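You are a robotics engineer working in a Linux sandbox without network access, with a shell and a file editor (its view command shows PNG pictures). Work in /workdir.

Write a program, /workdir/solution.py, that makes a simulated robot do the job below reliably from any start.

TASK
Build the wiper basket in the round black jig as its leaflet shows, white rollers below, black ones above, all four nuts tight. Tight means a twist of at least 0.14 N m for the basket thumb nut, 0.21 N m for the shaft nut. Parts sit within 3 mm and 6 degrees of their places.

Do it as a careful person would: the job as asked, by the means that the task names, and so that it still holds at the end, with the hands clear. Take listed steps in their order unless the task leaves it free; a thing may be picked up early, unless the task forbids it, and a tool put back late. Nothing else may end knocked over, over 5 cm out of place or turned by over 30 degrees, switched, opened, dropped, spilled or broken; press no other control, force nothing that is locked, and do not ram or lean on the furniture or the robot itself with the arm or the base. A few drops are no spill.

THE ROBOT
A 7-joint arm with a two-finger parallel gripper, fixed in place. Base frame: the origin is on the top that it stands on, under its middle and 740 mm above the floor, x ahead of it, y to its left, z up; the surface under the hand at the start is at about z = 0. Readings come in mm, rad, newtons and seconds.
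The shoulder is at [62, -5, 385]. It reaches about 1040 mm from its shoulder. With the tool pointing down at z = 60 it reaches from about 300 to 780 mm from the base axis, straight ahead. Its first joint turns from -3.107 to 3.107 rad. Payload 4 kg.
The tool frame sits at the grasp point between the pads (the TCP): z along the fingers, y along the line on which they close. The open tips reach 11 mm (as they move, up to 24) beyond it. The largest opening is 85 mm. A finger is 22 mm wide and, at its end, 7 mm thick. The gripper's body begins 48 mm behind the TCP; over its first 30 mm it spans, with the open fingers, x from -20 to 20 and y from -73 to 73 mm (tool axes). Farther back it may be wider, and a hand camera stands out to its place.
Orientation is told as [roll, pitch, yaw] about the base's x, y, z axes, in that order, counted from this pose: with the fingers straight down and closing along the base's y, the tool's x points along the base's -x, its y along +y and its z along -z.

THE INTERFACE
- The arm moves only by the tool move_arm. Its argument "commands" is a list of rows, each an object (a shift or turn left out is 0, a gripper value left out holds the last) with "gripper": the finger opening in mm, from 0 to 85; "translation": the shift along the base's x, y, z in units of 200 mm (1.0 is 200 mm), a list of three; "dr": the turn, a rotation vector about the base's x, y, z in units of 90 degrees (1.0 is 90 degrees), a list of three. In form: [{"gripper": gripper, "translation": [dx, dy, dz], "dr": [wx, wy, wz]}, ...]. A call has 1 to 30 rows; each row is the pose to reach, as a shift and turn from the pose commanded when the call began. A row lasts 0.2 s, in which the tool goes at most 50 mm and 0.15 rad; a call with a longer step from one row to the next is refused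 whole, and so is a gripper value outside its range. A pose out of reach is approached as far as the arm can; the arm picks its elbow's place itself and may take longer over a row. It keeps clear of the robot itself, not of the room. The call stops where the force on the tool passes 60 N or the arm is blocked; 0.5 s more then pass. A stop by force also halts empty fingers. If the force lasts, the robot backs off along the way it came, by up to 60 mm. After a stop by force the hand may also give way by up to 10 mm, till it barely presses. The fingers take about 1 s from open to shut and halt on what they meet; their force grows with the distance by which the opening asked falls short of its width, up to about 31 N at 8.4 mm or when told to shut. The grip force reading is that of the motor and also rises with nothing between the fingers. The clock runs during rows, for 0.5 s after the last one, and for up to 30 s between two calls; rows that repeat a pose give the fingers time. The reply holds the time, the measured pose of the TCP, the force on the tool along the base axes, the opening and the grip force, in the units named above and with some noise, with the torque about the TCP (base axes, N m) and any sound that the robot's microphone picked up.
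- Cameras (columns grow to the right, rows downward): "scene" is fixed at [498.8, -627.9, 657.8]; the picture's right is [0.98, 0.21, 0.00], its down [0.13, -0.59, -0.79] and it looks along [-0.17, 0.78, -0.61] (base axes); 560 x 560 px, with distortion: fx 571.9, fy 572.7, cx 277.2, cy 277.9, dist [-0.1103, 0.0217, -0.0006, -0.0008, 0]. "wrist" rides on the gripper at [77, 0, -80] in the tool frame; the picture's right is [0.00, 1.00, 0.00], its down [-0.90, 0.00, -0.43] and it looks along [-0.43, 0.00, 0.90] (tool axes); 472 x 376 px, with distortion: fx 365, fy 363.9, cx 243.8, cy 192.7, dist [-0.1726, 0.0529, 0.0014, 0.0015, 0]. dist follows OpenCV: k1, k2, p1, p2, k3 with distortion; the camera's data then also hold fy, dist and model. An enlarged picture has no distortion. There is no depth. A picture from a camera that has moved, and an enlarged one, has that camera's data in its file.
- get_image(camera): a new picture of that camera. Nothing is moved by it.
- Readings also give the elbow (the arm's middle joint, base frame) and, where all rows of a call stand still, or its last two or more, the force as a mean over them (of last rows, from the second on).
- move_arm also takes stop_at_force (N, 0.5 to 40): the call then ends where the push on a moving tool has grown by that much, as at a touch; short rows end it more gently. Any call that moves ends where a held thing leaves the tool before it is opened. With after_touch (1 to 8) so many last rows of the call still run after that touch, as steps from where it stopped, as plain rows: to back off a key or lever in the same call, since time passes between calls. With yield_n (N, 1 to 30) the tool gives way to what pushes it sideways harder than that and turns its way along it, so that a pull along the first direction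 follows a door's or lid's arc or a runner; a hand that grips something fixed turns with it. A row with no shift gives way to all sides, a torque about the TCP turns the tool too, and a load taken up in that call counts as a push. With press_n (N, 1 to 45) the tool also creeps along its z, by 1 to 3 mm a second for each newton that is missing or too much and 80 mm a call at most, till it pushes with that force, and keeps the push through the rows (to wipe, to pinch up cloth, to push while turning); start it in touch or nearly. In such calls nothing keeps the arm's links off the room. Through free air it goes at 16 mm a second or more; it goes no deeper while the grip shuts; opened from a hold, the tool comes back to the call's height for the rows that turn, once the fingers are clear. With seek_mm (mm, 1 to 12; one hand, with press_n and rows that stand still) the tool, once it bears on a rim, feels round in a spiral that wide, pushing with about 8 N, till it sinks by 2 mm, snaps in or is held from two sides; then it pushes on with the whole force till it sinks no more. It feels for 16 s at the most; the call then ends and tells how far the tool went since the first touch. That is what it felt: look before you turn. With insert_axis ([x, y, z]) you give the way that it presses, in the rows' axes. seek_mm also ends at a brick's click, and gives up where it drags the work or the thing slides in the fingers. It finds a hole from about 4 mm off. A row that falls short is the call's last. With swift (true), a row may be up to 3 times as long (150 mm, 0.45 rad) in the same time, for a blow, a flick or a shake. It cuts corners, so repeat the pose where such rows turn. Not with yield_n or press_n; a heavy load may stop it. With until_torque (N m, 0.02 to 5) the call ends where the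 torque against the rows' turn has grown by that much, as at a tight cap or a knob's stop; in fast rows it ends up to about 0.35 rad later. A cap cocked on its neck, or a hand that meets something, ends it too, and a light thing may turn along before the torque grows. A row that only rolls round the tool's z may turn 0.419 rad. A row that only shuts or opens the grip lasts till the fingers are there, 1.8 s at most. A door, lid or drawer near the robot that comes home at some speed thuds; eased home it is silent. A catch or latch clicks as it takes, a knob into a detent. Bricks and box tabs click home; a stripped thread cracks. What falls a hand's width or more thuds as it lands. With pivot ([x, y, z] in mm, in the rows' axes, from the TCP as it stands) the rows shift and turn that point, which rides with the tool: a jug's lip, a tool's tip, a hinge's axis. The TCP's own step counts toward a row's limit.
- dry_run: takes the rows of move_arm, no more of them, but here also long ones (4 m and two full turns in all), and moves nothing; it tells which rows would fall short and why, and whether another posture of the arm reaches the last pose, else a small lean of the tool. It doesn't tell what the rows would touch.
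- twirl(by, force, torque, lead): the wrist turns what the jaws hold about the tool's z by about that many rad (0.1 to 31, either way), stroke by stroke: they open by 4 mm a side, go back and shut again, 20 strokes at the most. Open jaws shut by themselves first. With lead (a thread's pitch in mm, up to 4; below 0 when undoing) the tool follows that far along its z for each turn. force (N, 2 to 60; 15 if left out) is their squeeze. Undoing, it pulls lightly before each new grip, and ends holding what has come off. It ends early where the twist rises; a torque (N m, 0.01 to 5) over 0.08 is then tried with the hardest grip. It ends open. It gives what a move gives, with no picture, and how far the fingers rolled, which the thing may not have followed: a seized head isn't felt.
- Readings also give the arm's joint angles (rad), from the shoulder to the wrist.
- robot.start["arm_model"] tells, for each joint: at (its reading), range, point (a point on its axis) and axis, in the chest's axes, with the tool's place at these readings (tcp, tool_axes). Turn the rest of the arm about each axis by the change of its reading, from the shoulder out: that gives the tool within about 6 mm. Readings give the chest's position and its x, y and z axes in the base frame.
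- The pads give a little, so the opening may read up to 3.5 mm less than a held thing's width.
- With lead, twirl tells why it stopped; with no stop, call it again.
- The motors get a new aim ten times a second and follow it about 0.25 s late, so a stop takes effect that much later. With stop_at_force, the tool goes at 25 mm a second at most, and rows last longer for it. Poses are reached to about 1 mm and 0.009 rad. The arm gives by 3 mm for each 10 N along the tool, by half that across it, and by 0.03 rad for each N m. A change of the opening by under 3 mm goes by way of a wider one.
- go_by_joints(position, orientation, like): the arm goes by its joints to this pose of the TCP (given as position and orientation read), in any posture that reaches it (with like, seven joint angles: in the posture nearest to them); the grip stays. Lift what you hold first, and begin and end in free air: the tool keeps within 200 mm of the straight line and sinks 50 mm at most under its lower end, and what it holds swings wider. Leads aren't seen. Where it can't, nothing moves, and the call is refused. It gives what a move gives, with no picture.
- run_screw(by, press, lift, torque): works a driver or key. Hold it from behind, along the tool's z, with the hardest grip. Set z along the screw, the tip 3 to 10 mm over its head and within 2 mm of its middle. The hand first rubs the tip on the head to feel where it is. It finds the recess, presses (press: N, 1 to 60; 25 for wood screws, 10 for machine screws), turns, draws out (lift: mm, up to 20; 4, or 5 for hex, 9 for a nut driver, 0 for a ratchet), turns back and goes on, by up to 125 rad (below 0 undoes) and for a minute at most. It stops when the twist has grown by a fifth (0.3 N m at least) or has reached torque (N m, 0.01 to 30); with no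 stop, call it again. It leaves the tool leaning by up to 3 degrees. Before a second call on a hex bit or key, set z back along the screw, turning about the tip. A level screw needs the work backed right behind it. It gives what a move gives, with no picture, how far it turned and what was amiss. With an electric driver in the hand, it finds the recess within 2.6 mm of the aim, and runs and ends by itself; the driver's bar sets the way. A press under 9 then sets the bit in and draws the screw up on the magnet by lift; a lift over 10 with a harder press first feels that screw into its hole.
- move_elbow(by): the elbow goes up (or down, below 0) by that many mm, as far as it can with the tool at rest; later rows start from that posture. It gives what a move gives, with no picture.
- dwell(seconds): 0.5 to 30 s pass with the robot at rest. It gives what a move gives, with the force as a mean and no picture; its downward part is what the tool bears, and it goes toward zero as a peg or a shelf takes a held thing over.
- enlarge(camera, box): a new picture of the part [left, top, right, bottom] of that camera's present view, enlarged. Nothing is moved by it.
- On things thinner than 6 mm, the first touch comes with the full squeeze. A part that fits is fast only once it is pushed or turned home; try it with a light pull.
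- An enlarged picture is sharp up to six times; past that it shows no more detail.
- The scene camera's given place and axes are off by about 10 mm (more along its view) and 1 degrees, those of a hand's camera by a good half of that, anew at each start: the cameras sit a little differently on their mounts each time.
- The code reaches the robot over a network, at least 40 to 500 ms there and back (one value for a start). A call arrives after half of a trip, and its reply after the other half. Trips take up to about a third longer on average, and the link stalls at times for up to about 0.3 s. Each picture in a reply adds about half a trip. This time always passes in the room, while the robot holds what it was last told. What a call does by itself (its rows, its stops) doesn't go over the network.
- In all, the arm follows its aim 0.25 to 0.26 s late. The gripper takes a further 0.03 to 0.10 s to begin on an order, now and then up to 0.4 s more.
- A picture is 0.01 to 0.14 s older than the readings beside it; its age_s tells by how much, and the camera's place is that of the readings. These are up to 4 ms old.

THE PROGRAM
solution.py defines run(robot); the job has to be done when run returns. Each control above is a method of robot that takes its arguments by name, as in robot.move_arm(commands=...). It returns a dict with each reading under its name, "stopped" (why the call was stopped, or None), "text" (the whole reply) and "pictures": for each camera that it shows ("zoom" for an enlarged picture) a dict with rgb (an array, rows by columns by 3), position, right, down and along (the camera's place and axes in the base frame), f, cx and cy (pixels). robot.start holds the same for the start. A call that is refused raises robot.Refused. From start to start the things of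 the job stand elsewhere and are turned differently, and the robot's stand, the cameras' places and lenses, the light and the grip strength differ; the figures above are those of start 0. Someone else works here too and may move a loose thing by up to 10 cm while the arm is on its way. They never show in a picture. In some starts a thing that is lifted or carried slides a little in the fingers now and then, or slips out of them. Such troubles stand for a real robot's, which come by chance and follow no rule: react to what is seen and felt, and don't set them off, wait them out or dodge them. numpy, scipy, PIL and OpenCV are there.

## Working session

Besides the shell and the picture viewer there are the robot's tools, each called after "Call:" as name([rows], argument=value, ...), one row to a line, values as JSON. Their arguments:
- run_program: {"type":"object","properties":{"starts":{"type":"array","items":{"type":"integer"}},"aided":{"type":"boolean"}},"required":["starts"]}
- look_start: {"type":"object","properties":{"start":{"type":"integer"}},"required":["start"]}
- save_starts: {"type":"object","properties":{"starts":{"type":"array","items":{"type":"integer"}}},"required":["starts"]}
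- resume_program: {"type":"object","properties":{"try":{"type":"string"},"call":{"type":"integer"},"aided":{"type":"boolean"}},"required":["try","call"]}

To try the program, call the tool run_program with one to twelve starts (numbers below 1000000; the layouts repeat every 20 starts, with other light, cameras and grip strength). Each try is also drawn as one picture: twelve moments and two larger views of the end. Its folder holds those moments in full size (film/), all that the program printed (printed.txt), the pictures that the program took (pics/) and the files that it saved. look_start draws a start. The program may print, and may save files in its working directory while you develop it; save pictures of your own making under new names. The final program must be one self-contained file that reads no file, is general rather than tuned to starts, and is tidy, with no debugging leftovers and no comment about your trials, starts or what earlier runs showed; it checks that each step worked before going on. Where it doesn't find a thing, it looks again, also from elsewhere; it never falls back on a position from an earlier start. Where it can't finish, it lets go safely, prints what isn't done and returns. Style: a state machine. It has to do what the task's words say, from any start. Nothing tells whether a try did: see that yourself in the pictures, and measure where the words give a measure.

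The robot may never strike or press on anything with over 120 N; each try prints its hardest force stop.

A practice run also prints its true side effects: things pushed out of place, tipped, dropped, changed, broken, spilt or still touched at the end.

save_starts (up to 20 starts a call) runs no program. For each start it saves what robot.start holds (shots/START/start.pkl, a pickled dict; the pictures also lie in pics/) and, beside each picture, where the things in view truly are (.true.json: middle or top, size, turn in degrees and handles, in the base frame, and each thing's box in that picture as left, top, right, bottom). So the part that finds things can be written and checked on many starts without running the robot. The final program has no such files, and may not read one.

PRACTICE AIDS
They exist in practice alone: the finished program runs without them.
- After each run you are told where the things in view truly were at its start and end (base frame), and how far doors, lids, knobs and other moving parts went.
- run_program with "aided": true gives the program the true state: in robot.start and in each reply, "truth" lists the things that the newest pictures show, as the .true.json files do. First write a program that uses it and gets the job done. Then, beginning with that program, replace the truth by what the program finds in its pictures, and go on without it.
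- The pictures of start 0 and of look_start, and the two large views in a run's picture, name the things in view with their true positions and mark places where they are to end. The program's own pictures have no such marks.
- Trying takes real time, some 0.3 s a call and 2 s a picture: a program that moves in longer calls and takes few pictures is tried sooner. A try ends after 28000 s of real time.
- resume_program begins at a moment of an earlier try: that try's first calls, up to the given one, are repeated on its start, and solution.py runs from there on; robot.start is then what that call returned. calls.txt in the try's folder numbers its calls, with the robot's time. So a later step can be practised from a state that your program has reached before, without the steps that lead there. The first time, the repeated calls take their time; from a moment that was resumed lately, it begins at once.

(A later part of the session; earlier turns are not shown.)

```bash
cd /workdir; cat src/p1_core.py
```

```text
"""Builds the wiper basket in its jig, step by step as the leaflet shows.

Lengths are in mm and angles in rad, in the robot's base frame unless a comment says otherwise.
"""
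import heapq
from collections import Counter
from dataclasses import dataclass, field
from enum import Enum, auto
from functools import cache
from itertools import product

import cv2
import numpy as np
from scipy import ndimage
from scipy.optimize import least_squares
from scipy.spatial.transform import Rotation

UP = np.array([0.0, 0.0, 1.0])
THIRD = 2 * np.pi / 3


# ---------------------------------------------------------------- geometry

def wrap(angle, period=2 * np.pi):
    return (angle + period / 2) % period - period / 2


def heading(angle):
    """Level unit vector(s) that point along the angle."""
    return np.stack([np.cos(angle), np.sin(angle), np.zeros_like(angle)], -1)


def bearing(vector):
    return float(np.arctan2(vector[1], vector[0]))


def turn(rotation_vector):
    return cv2.Rodrigues(np.asarray(rotation_vector, float))[0]


def turn_vector(matrix):
    return Rotation.from_matrix(matrix).as_rotvec()


def at_height(point, z):
    return np.array([point[0], point[1], z], float)


def level_distance(a, b):
    return float(np.hypot(a[0] - b[0], a[1] - b[1]))


@dataclass
class Pose:
    position: np.ndarray
    axes: np.ndarray = field(default_factory=lambda: np.eye(3))

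    def __matmul__(self, other):
        return Pose(self.position + self.axes @ other.position, self.axes @ other.axes)

    def inverse(self):
        return Pose(-self.position @ self.axes, self.axes.T)

    def apply(self, points):
        return np.asarray(points, float) @ self.axes.T + self.position

    def local(self, points):
        return (np.asarray(points, float) - self.position) @ self.axes

    def shifted(self, shift):
        return Pose(self.position + shift, self.axes)

    def raised_to(self, z):
        return Pose(at_height(self.position, z), self.axes)

    def nudged(self, change):
        """Shifted by change[:3] and turned about its own origin by change[3:6]."""
        return Pose(self.position + change[:3], turn(change[3:6]) @ self.axes)

    @property
    def yaw(self):
        return bearing(self.axes[:, 0])

    @property
    def lean(self):
        """Angle of its z axis from straight up."""
        return float(np.arccos(np.clip(self.axes[2, 2], -1, 1)))


def standing(position, yaw=0.0):
    return Pose(np.array(position, float), turn(UP * yaw))


# ---------------------------------------------------------------- the kit

ROD_CIRCLE = 48.0
ARM_HALF_WIDTH = 9.0
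PLATE = 5.0
ROD_TOP = 128.0
SHAFT_TOP = 155.0
JIG_TOP = 8.0
JIG_RADIUS = 68.0
RODS = [tuple(ROD_CIRCLE * heading(k * THIRD)[:2]) for k in range(3)]


@dataclass(eq=False)
class Shape:
    """A part in its own frame: the origin is the middle of its foot, z runs up its axis."""
    name: str
    colour: str
    cylinders: list                              # x, y, bottom, top, radius
    rings: list = field(default_factory=list)    # x, y, z, radius, +1 on a top face or -1 on a bottom face
    grip: tuple = (0, 0)                         # width between the pads, height of the fingertips
    leans: tuple = (0.0,)                        # angles from upright at which it can come to rest
    star: bool = False                           # has the three-armed plate, one arm along x

    @property
    def height(self):
        return max(c[3] for c in self.cylinders)

    @property
    def radius(self):
        return ROD_CIRCLE + ARM_HALF_WIDTH if self.star else max(c[4] for c in self.cylinders)


def tube(name, colour, length, radius, mouth):
    return Shape(name, colour, [(0, 0, 0, length, radius)], [(0, 0, length, mouth, 1), (0, 0, 0, mouth, -1)],
                 grip=(2 * radius, length - 17), leans=(0.0, np.pi / 2))


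WHITE_ROLLER = tube("white roller", "white", 50, 12, 5.7)
BLACK_ROLLER = tube("black roller", "black", 50, 12, 5.7)
SPACER = tube("spacer tube", "red", 39, 11, 7.0)
TUBES = (WHITE_ROLLER, BLACK_ROLLER, SPACER)
THUMB_NUT = Shape("thumb nut", "brass", [(0, 0, 5.4, 15.7, 11.85), (0, 0, 0, 5.4, 7.5)],
                  [(0, 0, 16, 4.5, 1), (0, 0, 0, 4.5, -1)], grip=(24, 4), leans=(0.0, 0.84, np.pi / 2, np.pi))
SHAFT_NUT = Shape("shaft nut", "blue", [(0, 0, 12, 25.3, 14), (0, 0, 0, 12, 10)], [(0, 0, 0, 5.5, -1)],
                  grip=(28, 13), leans=(0.0, 1.25, np.pi / 2, np.pi))
DISH = Shape("spreader dish", "steel", [(0, 0, 2, 12.3, 28.9)],
             [(0, 0, 12.3, 25.8, 1), (0, 0, 14, 10.7, 1), (0, 0, 14, 6.6, 1), (0, 0, 0, 6.6, -1)], grip=(58, 4))
SPIDER = Shape("spider", "steel", [(0, 0, PLATE, 17, 12.3)],
               [(0, 0, 17, 6.7, 1)] + [(x, y, PLATE, 4.7, 1) for x, y in RODS], grip=(24, 6.5), star=True)
CAGE = Shape("rod cage", "steel",
             [(0, 0, PLATE, 56.5, 9), (0, 0, 56.5, 143, 6), (0, 0, 143, SHAFT_TOP - 0.8, 4.8)]
             + [(x, y, PLATE, ROD_TOP - 0.8, 3.9) for x, y in RODS], grip=(12, 116), star=True)
JIG_SCREWS = [tuple(55.2 * heading((k + 0.5) * THIRD)[:2]) for k in range(3)]
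JIG_PINS = [tuple(31.9 * heading(k * THIRD + side * 0.442)[:2]) for k in range(3) for side in (-1, 1)]
JIG = Shape("jig", "black", [(0, 0, 0, JIG_TOP, JIG_RADIUS)],
            [(x, y, 9.3, 5.4, 1) for x, y in JIG_SCREWS] + [(x, y, 18, 2.0, 1) for x, y in JIG_PINS])
KIT = (CAGE, SPIDER, DISH, *TUBES, THUMB_NUT, SHAFT_NUT)


@dataclass(eq=False)
class Thing:
    shape: Shape
    pose: Pose
    score: float = 1.0

    @property
    def middle(self):
        return self.pose.apply(UP * self.shape.height / 2)

    @property
    def surface(self):
        return self.pose.apply(SURFACE[self.shape])

    @property
    def upright(self):
        return self.pose.lean < 0.3


def star_outline():
    """Points round the three-armed plate, and the outward normals there."""
    along = np.arange(18.0, ROD_CIRCLE, 2.5)
    tip = heading(np.linspace(-np.pi / 2, np.pi / 2, 12))
    points = [ROD_CIRCLE * heading(0.0) + ARM_HALF_WIDTH * tip]
    normals = [tip]
    for side in (-1.0, 1.0):
        points.append(along[:, None] * heading(0.0) + [0, side * ARM_HALF_WIDTH, 0])
        normals.append(np.tile([0, side, 0], (len(along), 1)))
    points, normals = np.vstack(points), np.vstack(normals)
    thirds = [turn(UP * k * THIRD).T for k in range(3)]
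    return np.vstack([points @ t for t in thirds]), np.vstack([normals @ t for t in thirds])


STAR_POINTS, STAR_NORMALS = star_outline()


def hidden_by(shape, points, eye, swell):
    """Which points the shape, grown by swell, hides from the eye (all in the shape's frame)."""
    hidden = np.zeros(len(points), bool)
    ray = eye - points
    rise = np.where(np.abs(ray[:, 2]) < 1e-6, 1e-6, ray[:, 2])
    run = np.maximum((ray[:, :2] ** 2).sum(1), 1e-9)
    for x, y, bottom, top, radius in shape.cylinders:
        ends = np.sort([(bottom - swell - points[:, 2]) / rise, (top + swell - points[:, 2]) / rise], axis=0)
        first, last = np.maximum(ends[0], 0), np.minimum(ends[1], 1)
        offset = points[:, :2] - [x, y]
        nearest = np.clip(-(offset * ray[:, :2]).sum(1) / run, first, last)
        gap = np.linalg.norm(offset + nearest[:, None] * ray[:, :2], axis=1)
        hidden |= (first < last) & (gap < radius + swell)
    if shape.star:
        share = (PLATE / 2 - points[:, 2]) / rise
        crossing = points[:, :2] + share[:, None] * ray[:, :2]
        for rod in np.array(RODS):
            nearest = np.clip(crossing @ rod / ROD_CIRCLE ** 2, 0, 1)[:, None] * rod
            hidden |= (share > 0) & (np.linalg.norm(crossing - nearest, axis=1) < ARM_HALF_WIDTH + 2 * swell)
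    return hidden


def outline(shape, eye):
    """Points on the shape's edges that the eye sees, and the edges' directions (all in the shape's frame)."""
    points, tangents = [], []

    def ring(x, y, z, radius, face_seen, wall_seen):
        out = heading(np.linspace(0, 2 * np.pi, int(np.clip(4 * radius, 14, 110)), endpoint=False))
        rim = np.array([x, y, z]) + radius * out
        seen = np.full(len(rim), face_seen) | (wall_seen & (((eye - rim) * out).sum(1) > 0))
        points.append(rim[seen])
        tangents.append(np.cross(UP, out)[seen])

    for x, y, bottom, top, radius in shape.cylinders:
        ring(x, y, top, radius, eye[2] > top, True)
        ring(x, y, bottom, radius, eye[2] < bottom, True)
        distance = level_distance(eye, (x, y))
        if distance > 1.3 * radius:
            heights = np.linspace(bottom + 1, top - 1, int(np.clip((top - bottom) / 2.5, 2, 20)))
            for side in (-1, 1):
                out = heading(bearing(eye - [x, y, 0]) + side * np.arccos(radius / distance))
                points.append(np.array([x, y, 0]) + radius * out + heights[:, None] * UP)
                tangents.append(np.tile(UP, (len(heights), 1)))
    points, tangents = [np.vstack(points)], [np.vstack(tangents)]
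    for x, y, z, radius, face in shape.rings:
        ring(x, y, z, radius, face * (eye[2] - z) > 0, False)
    if shape.star:
        points.append(STAR_POINTS + UP * (PLATE if eye[2] > 0 else 0))
        tangents.append(np.cross(UP, STAR_NORMALS))
    points, tangents = np.vstack(points), np.vstack(tangents)
    seen = ~hidden_by(shape, points, eye, -0.5)
    return points[seen], tangents[seen]


def surface_points(shape, spacing=4.0):
    """Points spread over the shape's outside, in its own frame."""
    points = []
    for x, y, bottom, top, radius in shape.cylinders:
        heights = np.linspace(bottom, top, int((top - bottom) / spacing) + 2)
        circles = [(radius, z) for z in heights]
        circles += [(r, z) for r in np.arange(radius - spacing, 0, -spacing) for z in (bottom, top)]
        for r, z in circles:
            angles = np.linspace(0, 2 * np.pi, int(2 * np.pi * r / spacing) + 4, endpoint=False)
            points.append(np.array([x, y, z]) + r * heading(angles))
    if shape.star:
        points += [STAR_POINTS, STAR_POINTS + UP * PLATE, STAR_POINTS - 6 * STAR_NORMALS + UP * PLATE]
    return np.vstack(points)


SURFACE = {shape: surface_points(shape) for shape in [*KIT, JIG]}


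def resting(shape, lean):
    """The shape's pose when it leans toward x and rests on z = 0 with its middle over the origin."""
    axes = turn([0, lean, 0])
    lowest = (SURFACE[shape] @ axes.T)[:, 2].min() if lean else 0.0
    return Pose(np.array([-np.sin(lean) * shape.height / 2, 0, -lowest]), axes)


@dataclass(eq=False)
class Step:
    """A step of the leaflet; heights count from the cage's foot."""
    shape: Shape
    place: tuple            # x and y in the cage's frame
    seat: float             # where the part's foot belongs
    gates: tuple            # the tops of the pins or rods that it has to slip over
    pitch: float = 0.0      # of a nut's thread
    torque: float = 0.0     # N m that a nut is tightened with


MIDDLE = (0.0, 0.0)
LEAFLET = ([Step(CAGE, MIDDLE, 0, (10,))]
           + [Step(WHITE_ROLLER, rod, 5, (ROD_TOP,)) for rod in RODS]
           + [Step(SPIDER, MIDDLE, 56.5, (SHAFT_TOP, ROD_TOP)), Step(SPACER, MIDDLE, 73.5, (SHAFT_TOP,))]
           + [Step(BLACK_ROLLER, rod, 61.5, (ROD_TOP,)) for rod in RODS]
           + [Step(SPIDER, MIDDLE, 112.5, (SHAFT_TOP, ROD_TOP))]
           + [Step(THUMB_NUT, rod, 117.5, (ROD_TOP,), pitch=1.25, torque=0.2) for rod in RODS]
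           + [Step(DISH, MIDDLE, 129.5, (SHAFT_TOP,)),
              Step(SHAFT_NUT, MIDDLE, 143.5, (SHAFT_TOP,), pitch=1.5, torque=0.3)])


# ---------------------------------------------------------------- the hand

TOOL_DOWN = np.diag([-1.0, 1.0, -1.0])
FULLY_OPEN = 85.0
PALM = 48.0


def finger_reach(opening):
    """How far beyond the TCP the fingertips lie."""
    return 24.0 - 13.0 * (max(opening - 10.0, 0.0) / 75.0) ** 2


def hand_boxes(opening):
    """The hand as boxes (low corner, high corner) in the tool frame; the first four are the fingers."""
    half, tip = opening / 2, finger_reach(opening)
    paired = [((-11, half, tip - 38), (11, half + 7.5, tip)),
              ((-11, half + 5, tip - 48), (11, half + 15, tip - 10)),
              ((-19, half + 3, tip - 62), (19, half + 27, tip - 38)),
              ((-19, 12, -PALM), (19, min(73, half + 42), tip - 56))]
    boxes = []
    for low, high in paired:
        boxes += [(low, high), ((low[0], -high[1], low[2]), (high[0], -low[1], high[2]))]
    boxes += [((-20, -73, -78), (20, 73, -PALM)),
              ((-40, -62, -100), (40, 62, -78)),
              ((-46, -46, -330), (46, 46, -100)),
              ((40, -18, -118), (102, 18, -72)),
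              ((-68, -18, -140), (-40, 18, -90)),
              ((40, -48, -185), (88, 48, -135))]
    return np.array(boxes, float)


def box_points(low, high, spacing):
    """A lattice of points that fills the box."""
    lines = [np.linspace(a, b, int((b - a) / spacing) + 2) for a, b in zip(low, high)]
    return np.stack(np.meshgrid(*lines), -1).reshape(-1, 3)


def hand_points(opening):
    return np.vstack([box_points(low, high, 30) for low, high in hand_boxes(opening)])


def pad_point(opening):
    """The point between the pads, near their tips, at which things are held (tool frame)."""
    return UP * (finger_reach(opening) - 8)


def hand_gaps(tool, opening, points):
    """Distance of each point from the hand, below 0 inside it."""
    local = tool.local(points).astype(np.float32)
    gaps = np.full(len(local), np.inf, np.float32)
    for low, high in hand_boxes(opening).astype(np.float32):
        beyond = np.maximum(low - local, local - high)
        gap = np.linalg.norm(np.maximum(beyond, 0), axis=1) + np.minimum(beyond.max(1), 0)
        gaps = np.minimum(gaps, gap)
    return gaps


# ---------------------------------------------------------------- pictures

def sample(image, pixels):
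    """The image at fractional pixel positions."""
    flat = np.asarray(pixels, np.float32).reshape(-1, 2)
    padded = np.resize(flat, (-(-len(flat) // 512), 512, 2))
    values = cv2.remap(image, padded, None, cv2.INTER_LINEAR, borderMode=cv2.BORDER_REPLICATE)
    return values.reshape(-1, *image.shape[2:])[:len(flat)].reshape(*np.shape(pixels)[:-1], *image.shape[2:])


class View:
    """A picture, the camera that took it, and which of its pixels the fingers leave free."""

    def __init__(self, picture):
        self.image = cv2.GaussianBlur(np.asarray(picture["rgb"], np.float32), (0, 0), 0.7)
        axes = Rotation.from_matrix(np.array([picture["right"], picture["down"], picture["along"]]).T)
        self.camera = Pose(np.array(picture["position"], float), axes.as_matrix())
        self.focal = np.array([picture["f"], picture.get("fy", picture["f"])], float)
        self.centre = np.array([picture["cx"], picture["cy"]], float)
        self.distortion = np.array(picture.get("dist", np.zeros(5)), float)
        self.free = np.zeros(self.image.shape[:2], np.uint8)
        self.free[3:-3, 3:-3] = 1
        self.tool = None
        self.colours = {}

    @property
    def eye(self):
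        return self.camera.position

    def project(self, points):
        local = self.camera.local(points)
        flat = local[..., :2] / np.maximum(local[..., 2:], 1.0)
        flat = flat / np.maximum(np.linalg.norm(flat, axis=-1, keepdims=True) / 1.5, 1.0)
        x, y = flat[..., 0], flat[..., 1]
        k1, k2, p1, p2, k3 = self.distortion
        r2 = x * x + y * y
        gain = 1 + r2 * (k1 + r2 * (k2 + r2 * k3))
        return np.stack([x * gain + 2 * p1 * x * y + p2 * (r2 + 2 * x * x),
                         y * gain + p1 * (r2 + 2 * y * y) + 2 * p2 * x * y], -1) * self.focal + self.centre

    def rectify(self, image, grid, z):
        """The image as it falls on the grid's cells at height z, and which of these cells are in view."""
        to_camera = np.column_stack([self.camera.axes[1] * grid.step, self.camera.axes[0] * grid.step,
                                     self.camera.local(grid.point((0, 0), z))])
        lens = np.array([[self.focal[0], 0, self.centre[0]], [0, self.focal[1], self.centre[1]], [0, 0, 1]])
        maps = cv2.initUndistortRectifyMap(lens, self.distortion, np.linalg.inv(to_camera), np.eye(3),
                                           (grid.count, grid.count), cv2.CV_32FC1)
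        return cv2.remap(image, *maps, cv2.INTER_LINEAR), cv2.remap(self.free, *maps, cv2.INTER_NEAREST) > 0

    def sort_colours(self, bench_colour):
        """Sorts the pixels by colour, with the bench's known blue as the measure of the light."""
        balanced = self.image / bench_colour.astype(np.float32) * np.float32([0.86, 1.0, 1.17])
        red, green, blue = np.moveaxis(np.log(balanced + 0.05), 2, 0)
        blueness, greenness, light = blue - red, green - (red + blue) / 2, balanced.mean(2)
        bench = (blueness > 0.14) & (blueness < 0.62) & (np.abs(greenness) < 0.09)
        lit = light[bench & (light > 0.5)]
        light = light / (np.median(lit) if len(lit) > 5000 else 1.0)
        plain = (np.abs(blueness) < 0.2) & (np.abs(greenness) < 0.12)
        self.colours = {"bench": bench & (light > 0.3),
                        "white": plain & (light > 0.6),
                        "black": (np.abs(blueness) < 0.3) & (np.abs(greenness) < 0.15) & (light < 0.62),
                        "steel": plain & (light > 0.25),
                        "red": (blueness < -0.35) & (greenness < -0.15),
                        "brass": (blueness < -0.3) & (greenness > 0.06),
                        "blue": (blueness > 0.55) & (greenness < -0.08),
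                        "glare": self.image.min(2) > 225}

    def scale(self, point):
        """Pixels per mm at the point."""
        return self.focal[0] / max(self.camera.local(point)[2], 20.0)

    def shows(self, pixels):
        height, width = self.free.shape
        column = np.clip(np.rint(pixels[..., 0]), 0, width - 1).astype(int)
        row = np.clip(np.rint(pixels[..., 1]), 0, height - 1).astype(int)
        return self.free[row, column] > 0

    def paint(self, mask, points, value):
        """Fills the picture of the points' convex hull."""
        cv2.fillConvexPoly(mask, cv2.convexHull(np.rint(self.project(points)).astype(np.int32)), value)

    def mask_hand(self, opening, margin):
        for low, high in hand_boxes(opening)[:8]:
            self.paint(self.free, self.tool.apply(box_points(low - margin, high + margin, 8)), 0)

    def silhouette(self, thing, swell=0.0):
        mask = np.zeros_like(self.free)
        out = heading(np.linspace(0, 2 * np.pi, 20, endpoint=False))
        for x, y, bottom, top, radius in thing.shape.cylinders:
            rims = [np.array([x, y, z]) + (radius + swell) * out for z in (bottom - swell, top + swell)]
            self.paint(mask, thing.pose.apply(np.vstack(rims)), 1)
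        if thing.shape.star:
            for rod in RODS:
                rims = [np.array([*end, z]) + (radius + swell) * out
                        for end, radius in ((rod, ARM_HALF_WIDTH), ((0, 0), ARM_HALF_WIDTH + max(0.0, swell)))
                        for z in (0, PLATE)]
                self.paint(mask, thing.pose.apply(np.vstack(rims)), 1)
        return mask > 0


# ---------------------------------------------------------------- fitting shapes to edges

@dataclass
class Edges:
    """Outline points of a shape and where the picture has an edge across each of them."""
    view: View
    points: np.ndarray      # in the shape's frame
    normals: np.ndarray     # in the picture
    found: np.ndarray       # in the picture
    weight: np.ndarray
    scale: float

    def misses(self, pose):
        """How far each point lies from its edge, in pixels."""
        return ((self.view.project(pose.apply(self.points)) - self.found) * self.normals).sum(1)


def find_edges(view, shape, pose, span, others=()):
    """Looks for edges within span (mm) of the shape's outline; None if too little of it is in view."""
    points, tangents = outline(shape, pose.local(view.eye))
    world = pose.apply(points)
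    pixels = view.project(world)
    seen = view.shows(pixels)
    for other in others:
        seen &= ~hidden_by(other.shape, other.pose.local(world), other.pose.local(view.eye), 0.8)
    if seen.sum() < 15:
        return None
    points, pixels = points[seen], pixels[seen]
    along = view.project(pose.apply(points + 0.2 * tangents[seen])) - pixels
    along /= np.maximum(np.linalg.norm(along, axis=1, keepdims=True), 1e-9)
    normals = along[:, ::-1] * [1, -1]
    scale = view.scale(world[seen].mean(0))
    reach = max(span * scale, 2.0)
    steps = 0.5 * np.arange(-int(2 * reach) - 3, int(2 * reach) + 4)
    line = pixels[:, None] + steps[:, None] * normals[:, None]
    before, here, after = (sample(view.image, line + k * along[:, None]) for k in (-1, 0, 1))
    profile = (before + here + after) / 3
    across = np.linalg.norm(profile[:, 2:] - profile[:, :-2], axis=2)
    lengthwise = np.linalg.norm(after - before, axis=2)[:, 1:-1] / 2
    contrast = (across - lengthwise) / (profile[:, 1:-1].mean(2) + 30)
    left, top, right = across[:, :-2], across[:, 1:-1], across[:, 2:]
    strength = np.where((top >= left) & (top > right), np.maximum(contrast[:, 1:-1], 0), 0)
    best = np.argmax(np.sqrt(strength) * np.exp(-(steps[2:-2] / reach) ** 2), axis=1)
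    rows = np.arange(len(points))
    left, top, right, strength = (a[rows, best] for a in (left, top, right, strength))
    offset = steps[2:-2][best] + 0.25 * (right - left) / np.maximum(2 * top - left - right, 1e-6) * (strength > 0)
    weight = strength ** 2 / (strength ** 2 + 0.035 ** 2)
    return Edges(view, points, normals, pixels + offset[:, None] * normals, weight, scale)


def fit_edges(shape, views, place, spread, spans, others=()):
    """Finds the parameters for which place(parameters, view) lays the shape on the pictures' edges.

    spread tells how far from 0 each parameter is expected to lie. Returns them, and the share of
    the outline that the edges bear out.
    """
    spread = np.asarray(spread, float)
    values = np.zeros(len(spread))
    support = 0.0
    for span in spans:
        found = [find_edges(view, shape, place(values * spread, view), span, others) for view in views]
        found = [edges for edges in found if edges is not None]
        if not found:
            return values * spread, 0.0

        def misses(at):
            return np.concatenate([edges.misses(place(at * spread, edges.view)) for edges in found])

        weight = np.concatenate([edges.weight for edges in found])
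        scale = np.concatenate([np.full(len(edges.weight), edges.scale) for edges in found])
        tolerance = np.maximum(0.3 * span * scale, 0.6)
        noise = np.hypot(1.0, 0.5 * scale)
        start, miss = values, misses(values)
        slopes = np.array([(misses(start + 0.01 * unit) - miss) / 0.01 for unit in np.eye(len(spread))]).T
        for _ in range(6):
            trust = weight / (1 + ((miss + slopes @ (values - start)) / tolerance) ** 2) ** 2 / noise ** 2
            values = np.linalg.solve(slopes.T @ (slopes * trust[:, None]) + np.eye(len(spread)),
                                     slopes.T @ (trust * (slopes @ start - miss)))
        support = float(np.mean(weight * (np.abs(misses(values)) < np.maximum(0.6 * scale, 0.9))))
    return values * spread, support


def fit_pose(shape, pose, views, spread, spans=(2.5, 1.5, 1.0), others=()):
    """Fits a pose; spread holds its three shifts and three turns, 0 for those that stay fixed."""
    spread = np.asarray(spread, float)
    loose = np.eye(6)[spread > 0]
    change, support = fit_edges(shape, views, lambda values, view: pose.nudged(values @ loose),
                                spread[spread > 0], spans, others)
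    return Thing(shape, pose.nudged(change @ loose), support)
```

```bash
cd /workdir; cat src/p2_find.py src/p2b_parts.py
```

```text
# ---------------------------------------------------------------- finding things

class Grid:
    """A level raster: cell [i, j] lies at corner + (i, j) * step."""

    def __init__(self, middle, half_size, step):
        self.step = step
        self.count = 2 * int(half_size / step) + 1
        self.corner = np.asarray(middle[:2], float) - step * (self.count // 2)

    def points(self, z):
        i, j = np.indices((self.count, self.count))
        return np.dstack([self.corner[0] + i * self.step, self.corner[1] + j * self.step, np.full(i.shape, z)])

    def point(self, cell, z=0.0):
        return at_height(self.corner + self.step * np.asarray(cell), z)

    def cells(self, points):
        cells = np.rint((np.asarray(points)[..., :2] - self.corner) / self.step).astype(int)
        cells = np.clip(cells, 0, self.count - 1)
        return cells[..., 0], cells[..., 1]

    def disc_mean(self, values, outer, inner=0.0):
        """The mean of the values over a disc or ring round each cell."""
        reach = int(outer / self.step)
        radius = np.hypot(*np.indices((2 * reach + 1,) * 2) - reach) * self.step
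        kernel = ((radius >= inner) & (radius <= outer)).astype(np.float32)
        return cv2.filter2D(values.astype(np.float32), -1, kernel / kernel.sum(), borderType=cv2.BORDER_CONSTANT)


def blueness(image):
    return np.log((image[..., 2] + 8) / (image[..., 0] + 8))


def spot_jig(view, near, reach):
    """The middle of the dark disc that lies on the blue bench, or None."""
    grid = Grid(near, reach + JIG_RADIUS + 20, 2.0 if reach < 100 else 4.0)
    pixels = view.project(grid.points(JIG_TOP))
    image, seen = sample(view.image, pixels), view.shows(pixels)
    light = image.mean(2)
    bench = seen & (blueness(image) > np.percentile(blueness(image)[seen], 90) - 0.25)
    surround = grid.disc_mean(light * bench, 130) / np.maximum(grid.disc_mean(bench, 130), 1e-3)
    dark = seen & ~bench & (light < 0.7 * surround)
    hidden = 0.5 * ~seen
    score = (grid.disc_mean(dark + hidden, JIG_RADIUS - 2, 40)
             + grid.disc_mean(bench + hidden, JIG_RADIUS + 16, JIG_RADIUS + 2))
    cell = np.unravel_index(np.argmax(score), score.shape)
    return grid.point(cell) if score[cell] > 1.25 else None


def fit_jig(view, middle):
    """The jig's pose in one view; the height is left loose to take up an error of the camera's place."""
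    def brightness(pose):
        spots = [(*screw, 9.3) for screw in JIG_SCREWS] + [(*pin, 16) for pin in JIG_PINS]
        return np.log(sample(blurred, view.project(pose.apply(spots))) + 10).sum()

    blurred = cv2.GaussianBlur(view.image.mean(2), (0, 0), 2 * view.scale(middle))
    rim = Shape("rim", "black", JIG.cylinders)
    middle = fit_pose(rim, standing(middle), [view], (5, 5, 10, 0, 0, 0), (8, 5, 3)).pose.position
    pose = max((standing(middle, yaw) for yaw in np.arange(0, THIRD, 0.02)), key=brightness)
    return fit_pose(JIG, pose, [view], (3, 3, 5, 0, 0, 0.05), (3, 2, 1.2, 1.0))


def calibrate(views, sightings):
    """The camera's true place relative to its given one, and the jig; sightings holds (view, jig as seen)."""
    def mount_of(values):
        return Pose(np.zeros(3)).nudged(values)

    def jig_as_seen(values, view):
        jig = standing(at_height(values[6:8], 0), values[8])
        return view.camera @ (view.camera @ mount_of(values)).inverse() @ jig

    def misses(values):
        apart = [view.camera.local(jig_as_seen(values, view).position) - view.camera.local(seen.pose.position)
                 for view, seen in sightings]
        return np.r_[(np.array(apart) * [3, 3, 0.5]).ravel(), (values - start) / spread]

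    spread = np.array([6, 6, 8, 0.01, 0.01, 0.01, 15, 15, 0.02])
    yaw = np.angle(sum(seen.score * np.exp(3j * seen.pose.yaw) for _, seen in sightings)) / 3
    start = np.r_[np.zeros(6), np.mean([seen.pose.position[:2] for _, seen in sightings], axis=0), yaw]
    rough = least_squares(misses, start, x_scale=spread, loss="soft_l1").x
    change, support = fit_edges(JIG, views, lambda values, view: jig_as_seen(rough + values, view),
                                spread, (3, 2, 1.5, 1.0, 1.0))
    values = rough + change
    return mount_of(values), Thing(JIG, standing(at_height(values[6:8], 0), values[8]), support)


def bench_colour(views, jig):
    """The bench's colour, from round the jig."""
    ring = np.vstack([jig + radius * heading(np.arange(0, 2 * np.pi, 0.1)) for radius in range(90, 200, 20)])
    seen = [sample(view.image, pixels)[view.shows(pixels)] for view in views for pixels in [view.project(ring)]]
    return np.median(np.vstack(seen), axis=0)


class Overlay:
    """Several views laid over each other on a grid; what lies at the chosen height comes into focus."""

    def __init__(self, views, grid):
        self.views, self.grid = views, grid
        self.colour, self.edges = cache(self.colour), cache(self.edges)
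        self.near_bench = ndimage.distance_transform_edt(self.colour("bench", 0) < 0.3) * grid.step < JIG_RADIUS

    def mean(self, measure):
        total, count = 0, 0
        for view in self.views:
            values, seen = measure(view)
            total, count = total + values * seen, count + seen.astype(np.float32)
        return total / np.maximum(count, 1)

    def colour(self, name, z):
        return self.mean(lambda view: view.rectify(view.colours[name].astype(np.uint8), self.grid, z))

    def edges(self, z):
        """Each cell's edge as a complex number: its strength (0 to 1) and twice the angle of its normal."""
        def measure(view):
            image, seen = view.rectify(view.image, self.grid, z)
            dx, dy = (cv2.Sobel(image, -1, *order, scale=1 / 8) for order in ((0, 1), (1, 0)))
            real, imaginary, light = (cv2.transform(layers, np.ones((1, 3)))
                                      for layers in (dx * dx - dy * dy, 2 * dx * dy, image))
            norm = cv2.magnitude(real, imaginary) + (0.02 * light + 1.8) ** 2
            return cv2.merge([real / norm, imaginary / norm]).view(np.complex64)[..., 0], seen

        return self.mean(measure).ravel()

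    def likely_poses(self, shape, stance, period, count):
        """The places and turns (up to period) at which the shape's outline from above matches the edges best."""
        points, tangents = outline(shape, stance.local(UP * 1e4))
        points, tangents = stance.apply(points)[::2], (tangents @ stance.axes.T)[::2]
        level = np.abs(tangents[:, 2]) < 0.8
        points, normals = points[level], np.angle(tangents[level, 1] - 1j * tangents[level, 0])
        heights = 4 * np.rint(points[:, 2] / 4).astype(int)
        reach = np.linalg.norm(points[:, :2], axis=1).max()
        coloured = self.grid.disc_mean(self.colour(shape.colour, np.bincount(heights).argmax()), 0.7 * reach) > 0.25
        border = int(reach / self.grid.step) + 2
        cells = np.argwhere((coloured & self.near_bench)[border:-border, border:-border]) + border
        if not len(cells):
            return []
        flat = cells @ [self.grid.count, 1]
        best, best_yaw = np.zeros(len(cells)), np.zeros(len(cells))
        for yaw in np.arange(0, period, 3.5 / reach) if period else [0.0]:
            offsets = np.rint((points @ turn(UP * yaw).T)[:, :2] / self.grid.step).astype(int) @ [self.grid.count, 1]
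            match = sum(self.edges(z).take(flat + offset) * np.complex64(np.exp(-2j * (normal + yaw)))
                        for z, offset, normal in zip(heights, offsets, normals)).real / len(points)
            best_yaw[match > best] = yaw
            best = np.maximum(best, match)
        poses = []
        while len(poses) < count and best.max() > 0.12:
            k = np.argmax(best)
            poses.append(standing(self.grid.point(cells[k]), best_yaw[k]) @ stance)
            best[np.linalg.norm(cells - cells[k], axis=1) * self.grid.step < 14] = 0
        return poses


def colour_share(views, masks, colour):
    """The share of the masked pixels that have the colour; glare does not count against it."""
    masks = [mask & (view.free > 0) & (view.colours[colour] | ~view.colours["glare"])
             for view, mask in zip(views, masks)]
    matching = sum(view.colours[colour][mask].sum() for view, mask in zip(views, masks))
    return matching / max(sum(mask.sum() for mask in masks), 1)


def examine(shape, pose, views, jig, others=()):
    """Fits a loose part near the pose; its score tells how well edges and colours bear it out."""
    middle = Thing(shape, pose).middle
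    views = [view for view in views if view.shows(view.project(middle))]
    views = sorted(views, key=lambda view: np.linalg.norm(view.eye - middle))[:4]
    tilt = 0.04 if shape in TUBES and len(views) > 1 else 0.005
    thing = fit_pose(shape, pose, views, (2, 2, 0.2, tilt, tilt, 0.05), (3, 2, 1.2), others)
    inside = colour_share(views, [view.silhouette(thing, -1.5) for view in views], shape.colour)
    thing.score *= min(inside / (0.35 if shape is CAGE else 0.8), 1.0) * (1.0 if len(views) > 1 else 0.85)
    if not thing.upright:
        around = [view.silhouette(thing, 8) & ~view.silhouette(thing, 3) & ~view.silhouette(jig) for view in views]
        thing.score *= 0.9 * min(colour_share(views, around, "bench") / 0.5, 1.0)
    return thing


def overlap(one, other):
    """Whether two things claim the same piece of the bench."""
    def discs(thing):
        return [(thing.pose.apply([x, y, z]), radius) for x, y, bottom, top, radius in thing.shape.cylinders
                for z in np.linspace(bottom, top, 5)[1:4]]

    return any(level_distance(a, b) < 0.7 * (r + s) for a, r in discs(one) for b, s in discs(other))


class Bench:
    """What the hand camera has told: the jig, the fitted and the loose parts, and the heights of all else."""
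    LEAST_SCORE = 0.4
    LOOSE_HEIGHT = 58.0         # a small part may stand anywhere
    ROBOT_PLATE = ((-105, -150, 100), (105, 205, 100))

    def __init__(self, jig):
        self.jig = jig
        self.grid = Grid(jig.pose.position, 700, 4.0)
        self.clutter = np.zeros((self.grid.count,) * 2)
        self.fitted, self.loose = [], []
        self.doubted = []       # parts that were thought to be there, but could not be had
        self.outdated = False   # whether something may have moved since stock was taken

    @property
    def cage(self):
        """The cage's pose, or the one that the jig will give it."""
        return self.fitted[0].pose if self.fitted else self.jig.pose.shifted(UP * JIG_TOP)

    def seat(self, step):
        return self.cage @ standing([*step.place, step.seat])

    def doubt(self, thing):
        """Asks for a new look, which has to show this part all the more clearly."""
        self.doubted.append(thing)
        self.outdated = True

    def take_stock(self, views):
        """Finds the parts that are not fitted yet, then maps what else stands about."""
        wanted = Counter(step.shape for step in LEAFLET[len(self.fitted):])
        overlay = Overlay(views, Grid(self.jig.pose.position, 560, 1.5))
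        candidates = []
        for shape, count in wanted.items():
            for lean, floor in product(shape.leans, (0.0,) if shape is CAGE else (0.0, JIG_TOP)):
                period = THIRD if shape.star else 0 if lean in (0, np.pi) else np.pi if shape in TUBES else 2 * np.pi
                poses = overlay.likely_poses(shape, resting(shape, lean).shifted(UP * floor), period, count + 3)
                candidates += [examine(shape, pose, views, self.jig, self.fitted) for pose in poses]
        for thing, doubted in product(candidates, self.doubted):
            if thing.shape is doubted.shape and level_distance(thing.middle, doubted.middle) < 8:
                thing.score *= 0.85
        self.loose = []
        for thing in sorted(candidates, key=lambda thing: -thing.score):
            if (thing.score > self.LEAST_SCORE and wanted[thing.shape]
                    and not any(overlap(thing, other) for other in self.loose + self.fitted)):
                wanted[thing.shape] -= 1
                self.loose.append(thing)
        self.map_clutter(views)
        self.outdated = False

    def map_clutter(self, views):
        """Unknown things reach up to where some view shows the bench behind them, or rise as a leaflet does."""
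        known = [self.jig] + self.fitted + self.loose
        clear = [(view.colours["bench"] | np.any([view.silhouette(thing, 3) for thing in known], axis=0))
                 .astype(np.uint8) for view in views]

        def empty_at(z):
            return np.any([np.logical_and(*view.rectify(mask, self.grid, z)) for view, mask in zip(views, clear)],
                          axis=0)

        patches, _ = ndimage.label(ndimage.binary_opening(empty_at(0)))
        filled = patches != patches[self.grid.cells(self.jig.pose.position)]
        slope = 80 + 1.4 * self.grid.step * ndimage.distance_transform_edt(filled)
        heights = np.zeros(filled.shape)
        for z in range(10, 280, 10):
            heights[filled] = z
            filled &= ~empty_at(z)
        self.clutter = np.minimum(ndimage.grey_closing(heights, 3), slope)
        plate = box_points(*self.ROBOT_PLATE, 3)
        np.maximum.at(self.clutter, self.grid.cells(plate), plate[:, 2])

    def heights(self):
        heights = self.clutter.copy()
        for thing in [self.jig] + self.fitted + self.loose:
            np.maximum.at(heights, self.grid.cells(thing.surface), thing.surface[:, 2])
        return heights

    def skyline(self):
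        """The heights that have to be cleared on the way, with room to spare."""
        return np.maximum(ndimage.maximum_filter(self.heights(), 11), self.LOOSE_HEIGHT) + 12

    def obstacles(self, near, reach, but=None):
        """Points on all that stands within reach of a place."""
        things = [thing for thing in self.fitted + self.loose if thing is not but]
        tops = self.grid.points(0)[::2, ::2]
        heights = ndimage.maximum_filter(self.clutter, 2)[::2, ::2]
        foot = ndimage.minimum_filter(heights, 3)
        points = [(tops + (heights - drop)[..., None] * UP)[heights - drop > foot - (drop == 0) * (foot > 0)]
                  for drop in range(0, 270, 12)]
        points = np.vstack(points + [thing.surface for thing in things])
        return points[np.linalg.norm((points - near)[:, :2], axis=1) < reach]
```

```bash
cd /workdir; cat src/p3_arm.py src/p4_plan.py
```

```text
# ---------------------------------------------------------------- moving the arm

class Setback(Exception):
    """A step did not work, but may on another try."""


class Arm:
    """Moves the tool to poses in the base frame, and keeps the newest readings."""
    UPPER_ARM, FOREARM, HAND = 420.8, 314.3, 309.5
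    STRETCH = (245.0, 722.0)        # usable distances of the wrist's centre from the shoulder
    MOST_BEND = 1.9                 # of the wrist
    MOST_TWIST = 2.3                # from the attitude that has the camera on the side away from the base

    def __init__(self, robot):
        self.robot = robot
        self.reading = robot.start
        self.aim = self.pose
        joints = robot.start["arm_model"]["point"]
        self.shoulder = np.array(robot.start["chest position"]) + at_height(joints[0], joints[1][2])

    @property
    def pose(self):
        axes = Rotation.from_euler("xyz", self.reading["orientation"]).as_matrix() @ TOOL_DOWN
        return Pose(np.array(self.reading["position"], float), axes)

    @property
    def opening(self):
        return self.reading["grip_width"]

    def azimuth(self, point):
        return bearing(point - self.shoulder)

    def coordinates(self, pose):
        """Azimuth, radius, height, twist, and the tilt as a rotation vector that turns with the azimuth."""
        azimuth = self.azimuth(pose.position)
        axis = np.cross(-UP, pose.axes[:, 2])
        tilt = axis / max(np.linalg.norm(axis), 1e-9) * (np.pi - pose.lean)
        twist = wrap(bearing((turn(-tilt) @ pose.axes)[:, 0]) - azimuth)
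        return np.array([azimuth, level_distance(pose.position, self.shoulder), pose.position[2], twist,
                         *(turn(-UP * azimuth) @ tilt)[:2]])

    def pose_at(self, azimuth, radius, z, twist=0.0, tilt_x=0.0, tilt_y=0.0):
        axes = turn(UP * azimuth) @ turn([tilt_x, tilt_y, 0]) @ turn(UP * (np.pi + twist)) @ TOOL_DOWN
        return Pose(at_height(self.shoulder + radius * heading(azimuth), z), axes)

    def twist(self, pose):
        return abs(self.coordinates(pose)[3])

    def stretch(self, pose):
        return np.linalg.norm(pose.apply(-self.HAND * UP) - self.shoulder)

    def within_reach(self, pose):
        """Whether the arm gets there with its elbow up."""
        stretch = self.stretch(pose)
        if not self.STRETCH[0] < stretch < self.STRETCH[1]:
            return False
        line = pose.apply(-self.HAND * UP) - self.shoulder
        droop = np.arccos((self.FOREARM ** 2 + stretch ** 2 - self.UPPER_ARM ** 2) / (2 * self.FOREARM * stretch))
        forearm = turn(droop * heading(bearing(line) + np.pi / 2)) @ line / stretch
        return forearm @ pose.axes[:, 2] > np.cos(self.MOST_BEND) and self.twist(pose) < self.MOST_TWIST

    def route(self, goal, stride=35.0):
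        """Poses from the present aim to the goal that swing round the base and unwind the wrist."""
        here = self.coordinates(self.aim)
        last_joint = self.reading["joint angles"][6]
        here[3] = last_joint + wrap(here[3] - last_joint)
        change = self.coordinates(goal) - here
        length = np.linalg.norm([change[0] * (here[1] + max(change[1], 0)), change[1], change[2]])
        angle = abs(change[0] + change[3]) + np.linalg.norm(change[4:]) + abs(change[0]) * np.linalg.norm(here[4:])
        count = int(max(length / stride, angle / 0.135)) + 1
        return [self.pose_at(*here + change * k / count) for k in range(1, count + 1)]

    def rows(self, poses):
        return [{"translation": ((pose.position - self.aim.position) / 200).tolist(),
                 "dr": (turn_vector(pose.axes @ self.aim.axes.T) / (np.pi / 2)).tolist()} for pose in poses]

    def can_get_to(self, pose, rise):
        """Asks the robot whether it could come down on the pose from above."""
        way = self.route(pose.shifted(UP * rise))
        way = way[::-(len(way) // 12 + 1)][::-1]
        return not self.robot.dry_run(commands=self.rows(way + [pose])).get("would fall short")

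    def follow(self, waypoints, stride=45.0, opening=None, **options):
        """Runs through the poses in steps no longer than stride; False if the arm stopped or fell short."""
        poses = []
        for last, pose in zip([self.aim] + waypoints, waypoints):
            count = int(np.linalg.norm(pose.position - last.position) / stride) + 1
            poses += [pose.shifted((last.position - pose.position) * k / count) for k in reversed(range(count))]
        while poses:
            turned = [np.linalg.norm(turn_vector(pose.axes @ self.aim.axes.T)) for pose in poses[:30]]
            count = next((k for k, angle in enumerate(turned) if angle > 2.8), len(turned))
            rows = [row if opening is None else {**row, "gripper": float(opening)} for row in self.rows(poses[:count])]
            self.reading = self.robot.move_arm(commands=rows, **options)
            self.aim, poses = poses[count - 1], poses[count:]
            astray = (np.linalg.norm(self.pose.position - self.aim.position) > 10
                      or np.linalg.norm(turn_vector(self.pose.axes @ self.aim.axes.T)) > 0.06)
            if self.reading["stopped"] or astray:
                self.aim = self.pose
                return False
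        return True

    def pass_through(self, waypoints, stride=45.0, opening=None):
        """Runs through the poses and comes to rest at the last."""
        if not self.follow(waypoints + waypoints[-1:], stride, opening):
            raise Setback(f"the arm did not get there ({self.reading['stopped'] or 'out of reach'})")
        if np.linalg.norm(self.pose.position - self.aim.position) > 4:
            self.aim = self.pose

    def move(self, goal, stride=35.0, opening=None):
        self.pass_through(self.route(goal, stride), opening=opening)

    def rise_to(self, z, stride=30.0):
        if z > self.aim.position[2]:
            self.pass_through([self.aim.raised_to(z)], stride)

    def lower(self, z, force):
        """Goes straight down until the TCP is at z or the push has grown by force; tells how far above z it is."""
        start = self.aim
        if not self.follow([start.shifted(UP * (z - self.pose.position[2]))], 4.0, stop_at_force=force):
            self.aim = start.raised_to(self.pose.position[2])
        return self.pose.position[2] - z

    def settle(self, target, tolerance=0.45):
        """Trims the aim until the measured pose is the target."""
        for _ in range(6):
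            shift = target.position - self.pose.position
            rotation = turn_vector(target.axes @ self.pose.axes.T)
            if np.linalg.norm(shift[:2]) < tolerance and abs(shift[2]) < 1.0 and np.linalg.norm(rotation) < 0.008:
                break
            self.pass_through([self.aim.nudged(0.7 * np.r_[shift, rotation])])

    def raise_elbow(self):
        """Brings the elbow back up once turns of the wrist have swung it to the side."""
        side = heading(self.azimuth(self.pose.apply(-self.HAND * UP)) + np.pi / 2)
        if abs((self.reading["elbow"] - self.shoulder) @ side) > 70:
            self.reading = self.robot.move_elbow(by=400)

    def grip(self, opening):
        self.follow([self.aim], opening=opening)

    def twirl(self, by, pitch, torque=None):
        """Turns a nut stroke by stroke; tells why the turning ended, if it ended early."""
        limit = {"torque": torque} if torque else {}
        self.reading = self.robot.twirl(by=by, lead=float(np.copysign(pitch, by)), **limit)
        self.aim = self.pose
        return self.reading["stopped"] or ""


class Eye:
    """The hand camera; once calibrated, its views have their true places and their colours sorted."""

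    def __init__(self, robot, arm):
        self.robot, self.arm = robot, arm
        self.on_tool = arm.pose.inverse() @ View(robot.start["pictures"]["wrist"]).camera
        self.mount = self.bench_colour = None

    def look(self):
        view = View(self.robot.get_image(camera="wrist")["pictures"]["wrist"])
        view.tool = view.camera @ self.on_tool.inverse()
        if self.mount is None:
            view.mask_hand(self.arm.opening, 6)
        else:
            self.correct(view)
            view.mask_hand(self.arm.opening, 0.7)
        return view

    def correct(self, view):
        view.camera = view.camera @ self.mount
        view.sort_colours(self.bench_colour)

    def calibrate(self, views, sightings):
        """Calibrates on the jig, corrects the views that were taken before, and returns the jig."""
        mount, jig = calibrate(views, sightings)
        if jig.score < 0.5:
            raise Setback("the views of the jig do not agree")
        self.mount, self.bench_colour = mount, bench_colour(views, jig.pose.position)
        for view in views:
            self.correct(view)
        return jig


# ---------------------------------------------------------------- planning

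APPROACH_ROOM = 18.0        # by which the fingers are wider than a part on their way down to it
RELEASE_ROOM = 10.0
MOST_TILT = 1.0             # of the tool from straight down


@dataclass
class Option:
    """A tool pose at which a part could be gripped or let go."""
    tool: Pose
    cost: float
    part: Pose = None       # the part's pose there


class Planner:
    """Chooses tool poses that the arm can reach and that keep the hand clear of other things."""
    AMPLE = 20.0            # more clearance than this is worth nothing
    BODY = np.vstack([box_points(low, high, np.inf) for low, high in hand_boxes(FULLY_OPEN)[8:]])

    def __init__(self, arm, bench):
        self.arm, self.bench = arm, bench

    def feasible(self, tool, rise):
        """Whether the arm reaches the pose and one above it, and the hand stays off the bench."""
        return (np.pi - tool.lean < MOST_TILT and tool.apply(self.BODY)[:, 2].min() > 8
                and self.arm.within_reach(tool) and self.arm.within_reach(tool.shifted(UP * rise)))

    def best(self, options, opening, obstacles, rise):
        """The cheapest of the options once crowding is counted in, or None."""
        def crowding(tool):
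            gap = min(hand_gaps(tool, opening, obstacles).min(initial=self.AMPLE), self.AMPLE)
            return self.AMPLE - gap + 4 * max(5 - gap, 0)

        def strain(tool):
            slack = self.arm.stretch(tool) - self.arm.STRETCH[0]
            return 3 * self.arm.twist(tool) + max(25 - slack, 0) + 10 * max(9 - slack, 0)

        queue = [(option.cost + strain(option.tool), k, False)
                 for k, option in enumerate(options) if self.feasible(option.tool, rise)]
        heapq.heapify(queue)
        refusals = 0
        while queue and refusals < 15:
            cost, k, complete = heapq.heappop(queue)
            if not complete:
                heapq.heappush(queue, (cost + crowding(options[k].tool), k, True))
            elif self.arm.can_get_to(options[k].tool, rise):
                return options[k]
            else:
                refusals += 1
        return None

    def grasp(self, thing, seat=None):
        """Fingers straight down if that can be; else at a slant with which the part can be righted or seated."""
        shape, pose = thing.shape, thing.pose
        width, tips = shape.grip
        all_round = self.arm.azimuth(pose.position) + np.arange(-11, 12) * np.pi / 15
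        if thing.upright:
            point, floor = pose.apply(UP * (tips + 8)), pose.apply(UP * tips)[2]
            directions, pitches = all_round, 0.12 * np.arange(-5, 8)
        else:
            _, _, bottom, top, _ = shape.cylinders[0]
            point, floor = pose.apply(UP * (bottom + top) / 2), thing.surface[:, 2].min() + 2
            along = bearing(pose.axes[:, 2])
            directions, pitches = all_round if pose.lean > 2.8 else (along, along + np.pi), 0.06 * np.arange(-16, 17)
        tip_corners = np.array([[side * 11, 0, finger_reach(width)] for side in (-1, 1)])

        def gripping(direction, pitch):
            axes = turn(UP * direction) @ turn([0, -pitch, 0]) @ turn(UP * np.pi) @ TOOL_DOWN
            tool = Pose(point - axes @ pad_point(width), axes)
            return tool.shifted(UP * max(floor - tool.apply(tip_corners)[:, 2].min(), 0))

        def can_stand(tool, place):
            held = top_end_up(Thing(shape, tool.inverse() @ pose))
            tools = (standing(place, yaw) @ held.pose.inverse() for yaw in np.arange(0, 2 * np.pi, np.pi / 6))
            return any(self.feasible(tool, 20) and self.arm.stretch(tool) > self.arm.STRETCH[0] + 12 for tool in tools)

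        options = []
        open_bench = at_height(self.arm.shoulder + 450 * heading(0.0), 0)
        for pitch in pitches:
            unfit = thing.upright and seat is not None and not can_stand(gripping(0.0, pitch), seat)
            for direction in directions:
                tool = gripping(direction, pitch)
                if thing.upright:
                    cost = 50 * abs(pitch) + 15 * (abs(pitch) > 0.01) + 100 * unfit
                    cost += shape.star * 15 * abs(wrap(direction - pose.yaw, THIRD / 2))
                    options.append(Option(tool, cost))
                elif pose.lean > 2.8:
                    options.append(Option(tool, 50 * abs(abs(pitch) - np.pi / 4)))
                elif can_stand(tool, open_bench):
                    options.append(Option(tool, 50 * abs(abs(pitch) - pose.lean / 2)))
        own = thing.surface[np.linalg.norm(SURFACE[shape][:, :2], axis=1) > 30] if shape is CAGE else np.zeros((0, 3))
        obstacles = np.vstack([self.bench.obstacles(point, 300, but=thing), own])
        return self.best(options, width + APPROACH_ROOM, obstacles, 70)

    def fitting(self, held, step):
        """Where to let go of the held part: on its seat, or as little above it as the palm allows."""
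        seat, opening = self.bench.seat(step), held.shape.grip[0] + RELEASE_ROOM
        obstacles = np.vstack([np.zeros((0, 3))] + [thing.surface for thing in self.bench.fitted])
        obstacles = obstacles[obstacles[:, 2] > seat.position[2] + held.shape.grip[1] - 10]
        yaws = np.arange(0, 2 * np.pi - 0.01, THIRD if held.shape.star else np.pi / 12)
        options = []
        if step.pitch:
            outward = heading(self.arm.azimuth(seat.position) + np.pi / 2)
            for yaw, lean in product(yaws, (0, 0.015, 0.03, 0.05)):
                part = (seat @ standing(np.zeros(3), yaw)).nudged(np.r_[0, 0, 0, lean * outward])
                options.append(Option(part @ held.pose.inverse(), 1500 * lean, part))
        else:
            for yaw in yaws:
                for drop in np.arange(0, step.gates[-1] - step.seat - 5, 2.0):
                    part = seat @ standing(UP * drop, yaw)
                    tool = part @ held.pose.inverse()
                    if self.arm.within_reach(tool) and hand_gaps(tool, opening, obstacles).min(initial=np.inf) > 3:
                        options.append(Option(tool, 2 * drop, part))
                        break
        rise = min(step.gates[0] - step.seat + 30, 120)
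        return self.best(options, opening, self.bench.obstacles(seat.position, 300), rise)

    def parking(self, held):
        """Where to set the held part down so that it can be gripped from straight above, upright if that can be."""
        grid = self.bench.grid
        room = ndimage.distance_transform_edt(self.bench.heights() == 0)[::3, ::3] * grid.step - held.shape.radius
        spots = grid.points(0)[::3, ::3]
        radius = np.linalg.norm((spots - self.arm.shoulder)[..., :2], axis=2)
        cost = 0.15 * np.linalg.norm((spots - self.arm.pose.position)[..., :2], axis=2) - np.minimum(room, 55)
        cost[(room < 20) | (radius < 320) | (radius > 640)] = np.inf
        for _ in range(6):
            spot = spots[np.unravel_index(np.argmin(cost), cost.shape)]
            if np.isinf(cost.min()):
                break
            cost[np.linalg.norm(spots - spot, axis=2) < 60] = np.inf
            options = [Option(part @ held.pose.inverse(), 300 * lean, part)
                       for lean in held.shape.leans[:3] for side in {lean, -lean}
                       for yaw in np.arange(0, 2 * np.pi, np.pi / 12)
                       for part in [standing(spot, yaw) @ resting(held.shape, side)]]
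            choice = self.best(options, held.shape.grip[0] + RELEASE_ROOM, self.bench.obstacles(spot, 300), 70)
            if choice:
                return choice
        return None


def top_end_up(thing):
    """A thing in the tool frame; a tube has two like ends, and the one nearer the palm is called its top."""
    if thing.shape in TUBES and thing.pose.lean < np.pi / 2:
        return Thing(thing.shape, thing.pose @ Pose(UP * thing.shape.height, turn([0, np.pi, 0])))
    return thing


def squared_up(thing):
    """A thing in the tool frame; if round, spun about its axis so that its y lies along the tool's."""
    if thing.shape.star:
        return thing
    across = thing.pose.axes[1]
    return Thing(thing.shape, thing.pose @ standing(np.zeros(3), bearing(across) - np.pi / 2), thing.score)


def measure_in_hand(held, view, resting):
    """The held part's pose in the tool frame as the view shows it.

    One view tells depth poorly. But a part that still rests on the bench is at a known height, and
    one that hangs between the pads can only have slid down or swung.
    """
    pad = Pose(pad_point(held.shape.grip[0]))
    down = -view.tool.axes[2] * [1, 0, 1]
    down /= np.linalg.norm(down)
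    across = np.cross([0, 1, 0], down)
    spread = (1.5, 0.5, 0.15, 0.01, 0.02, 0.04) if resting else (0.15, 0.3, 1.0, 0.01, 0.03, 0.02)

    def in_hand(values):
        aside, y, slide, roll, pitch, spin = values
        moved = pad.nudged(np.r_[aside * across + slide * down + [0, y, 0], roll, pitch, 0])
        return moved @ pad.inverse() @ held.pose @ standing(np.zeros(3), spin)

    def fit(start):
        change, support = fit_edges(held.shape, [view], lambda values, _: view.tool @ in_hand(start + values),
                                    spread, (3, 2, 1.2, 0.8))
        return Thing(held.shape, in_hand(start + change), support)

    unit = np.eye(6)
    starts = [aside * unit[0] for aside in (-3, 3)] if resting else [slide * unit[2] for slide in (-3, 3, 6, 10)]
    starts += [pitch * unit[4] for pitch in (-0.3, -0.12, 0.12, 0.3)]
    starts += [spin * unit[5] for spin in (-0.2, -0.08, 0.08, 0.2) if held.shape.star]
    best, rival = fit(np.zeros(6)), max(map(fit, starts), key=lambda thing: thing.score)
    return squared_up(rival if rival.score > best.score + 0.06 else best)
```

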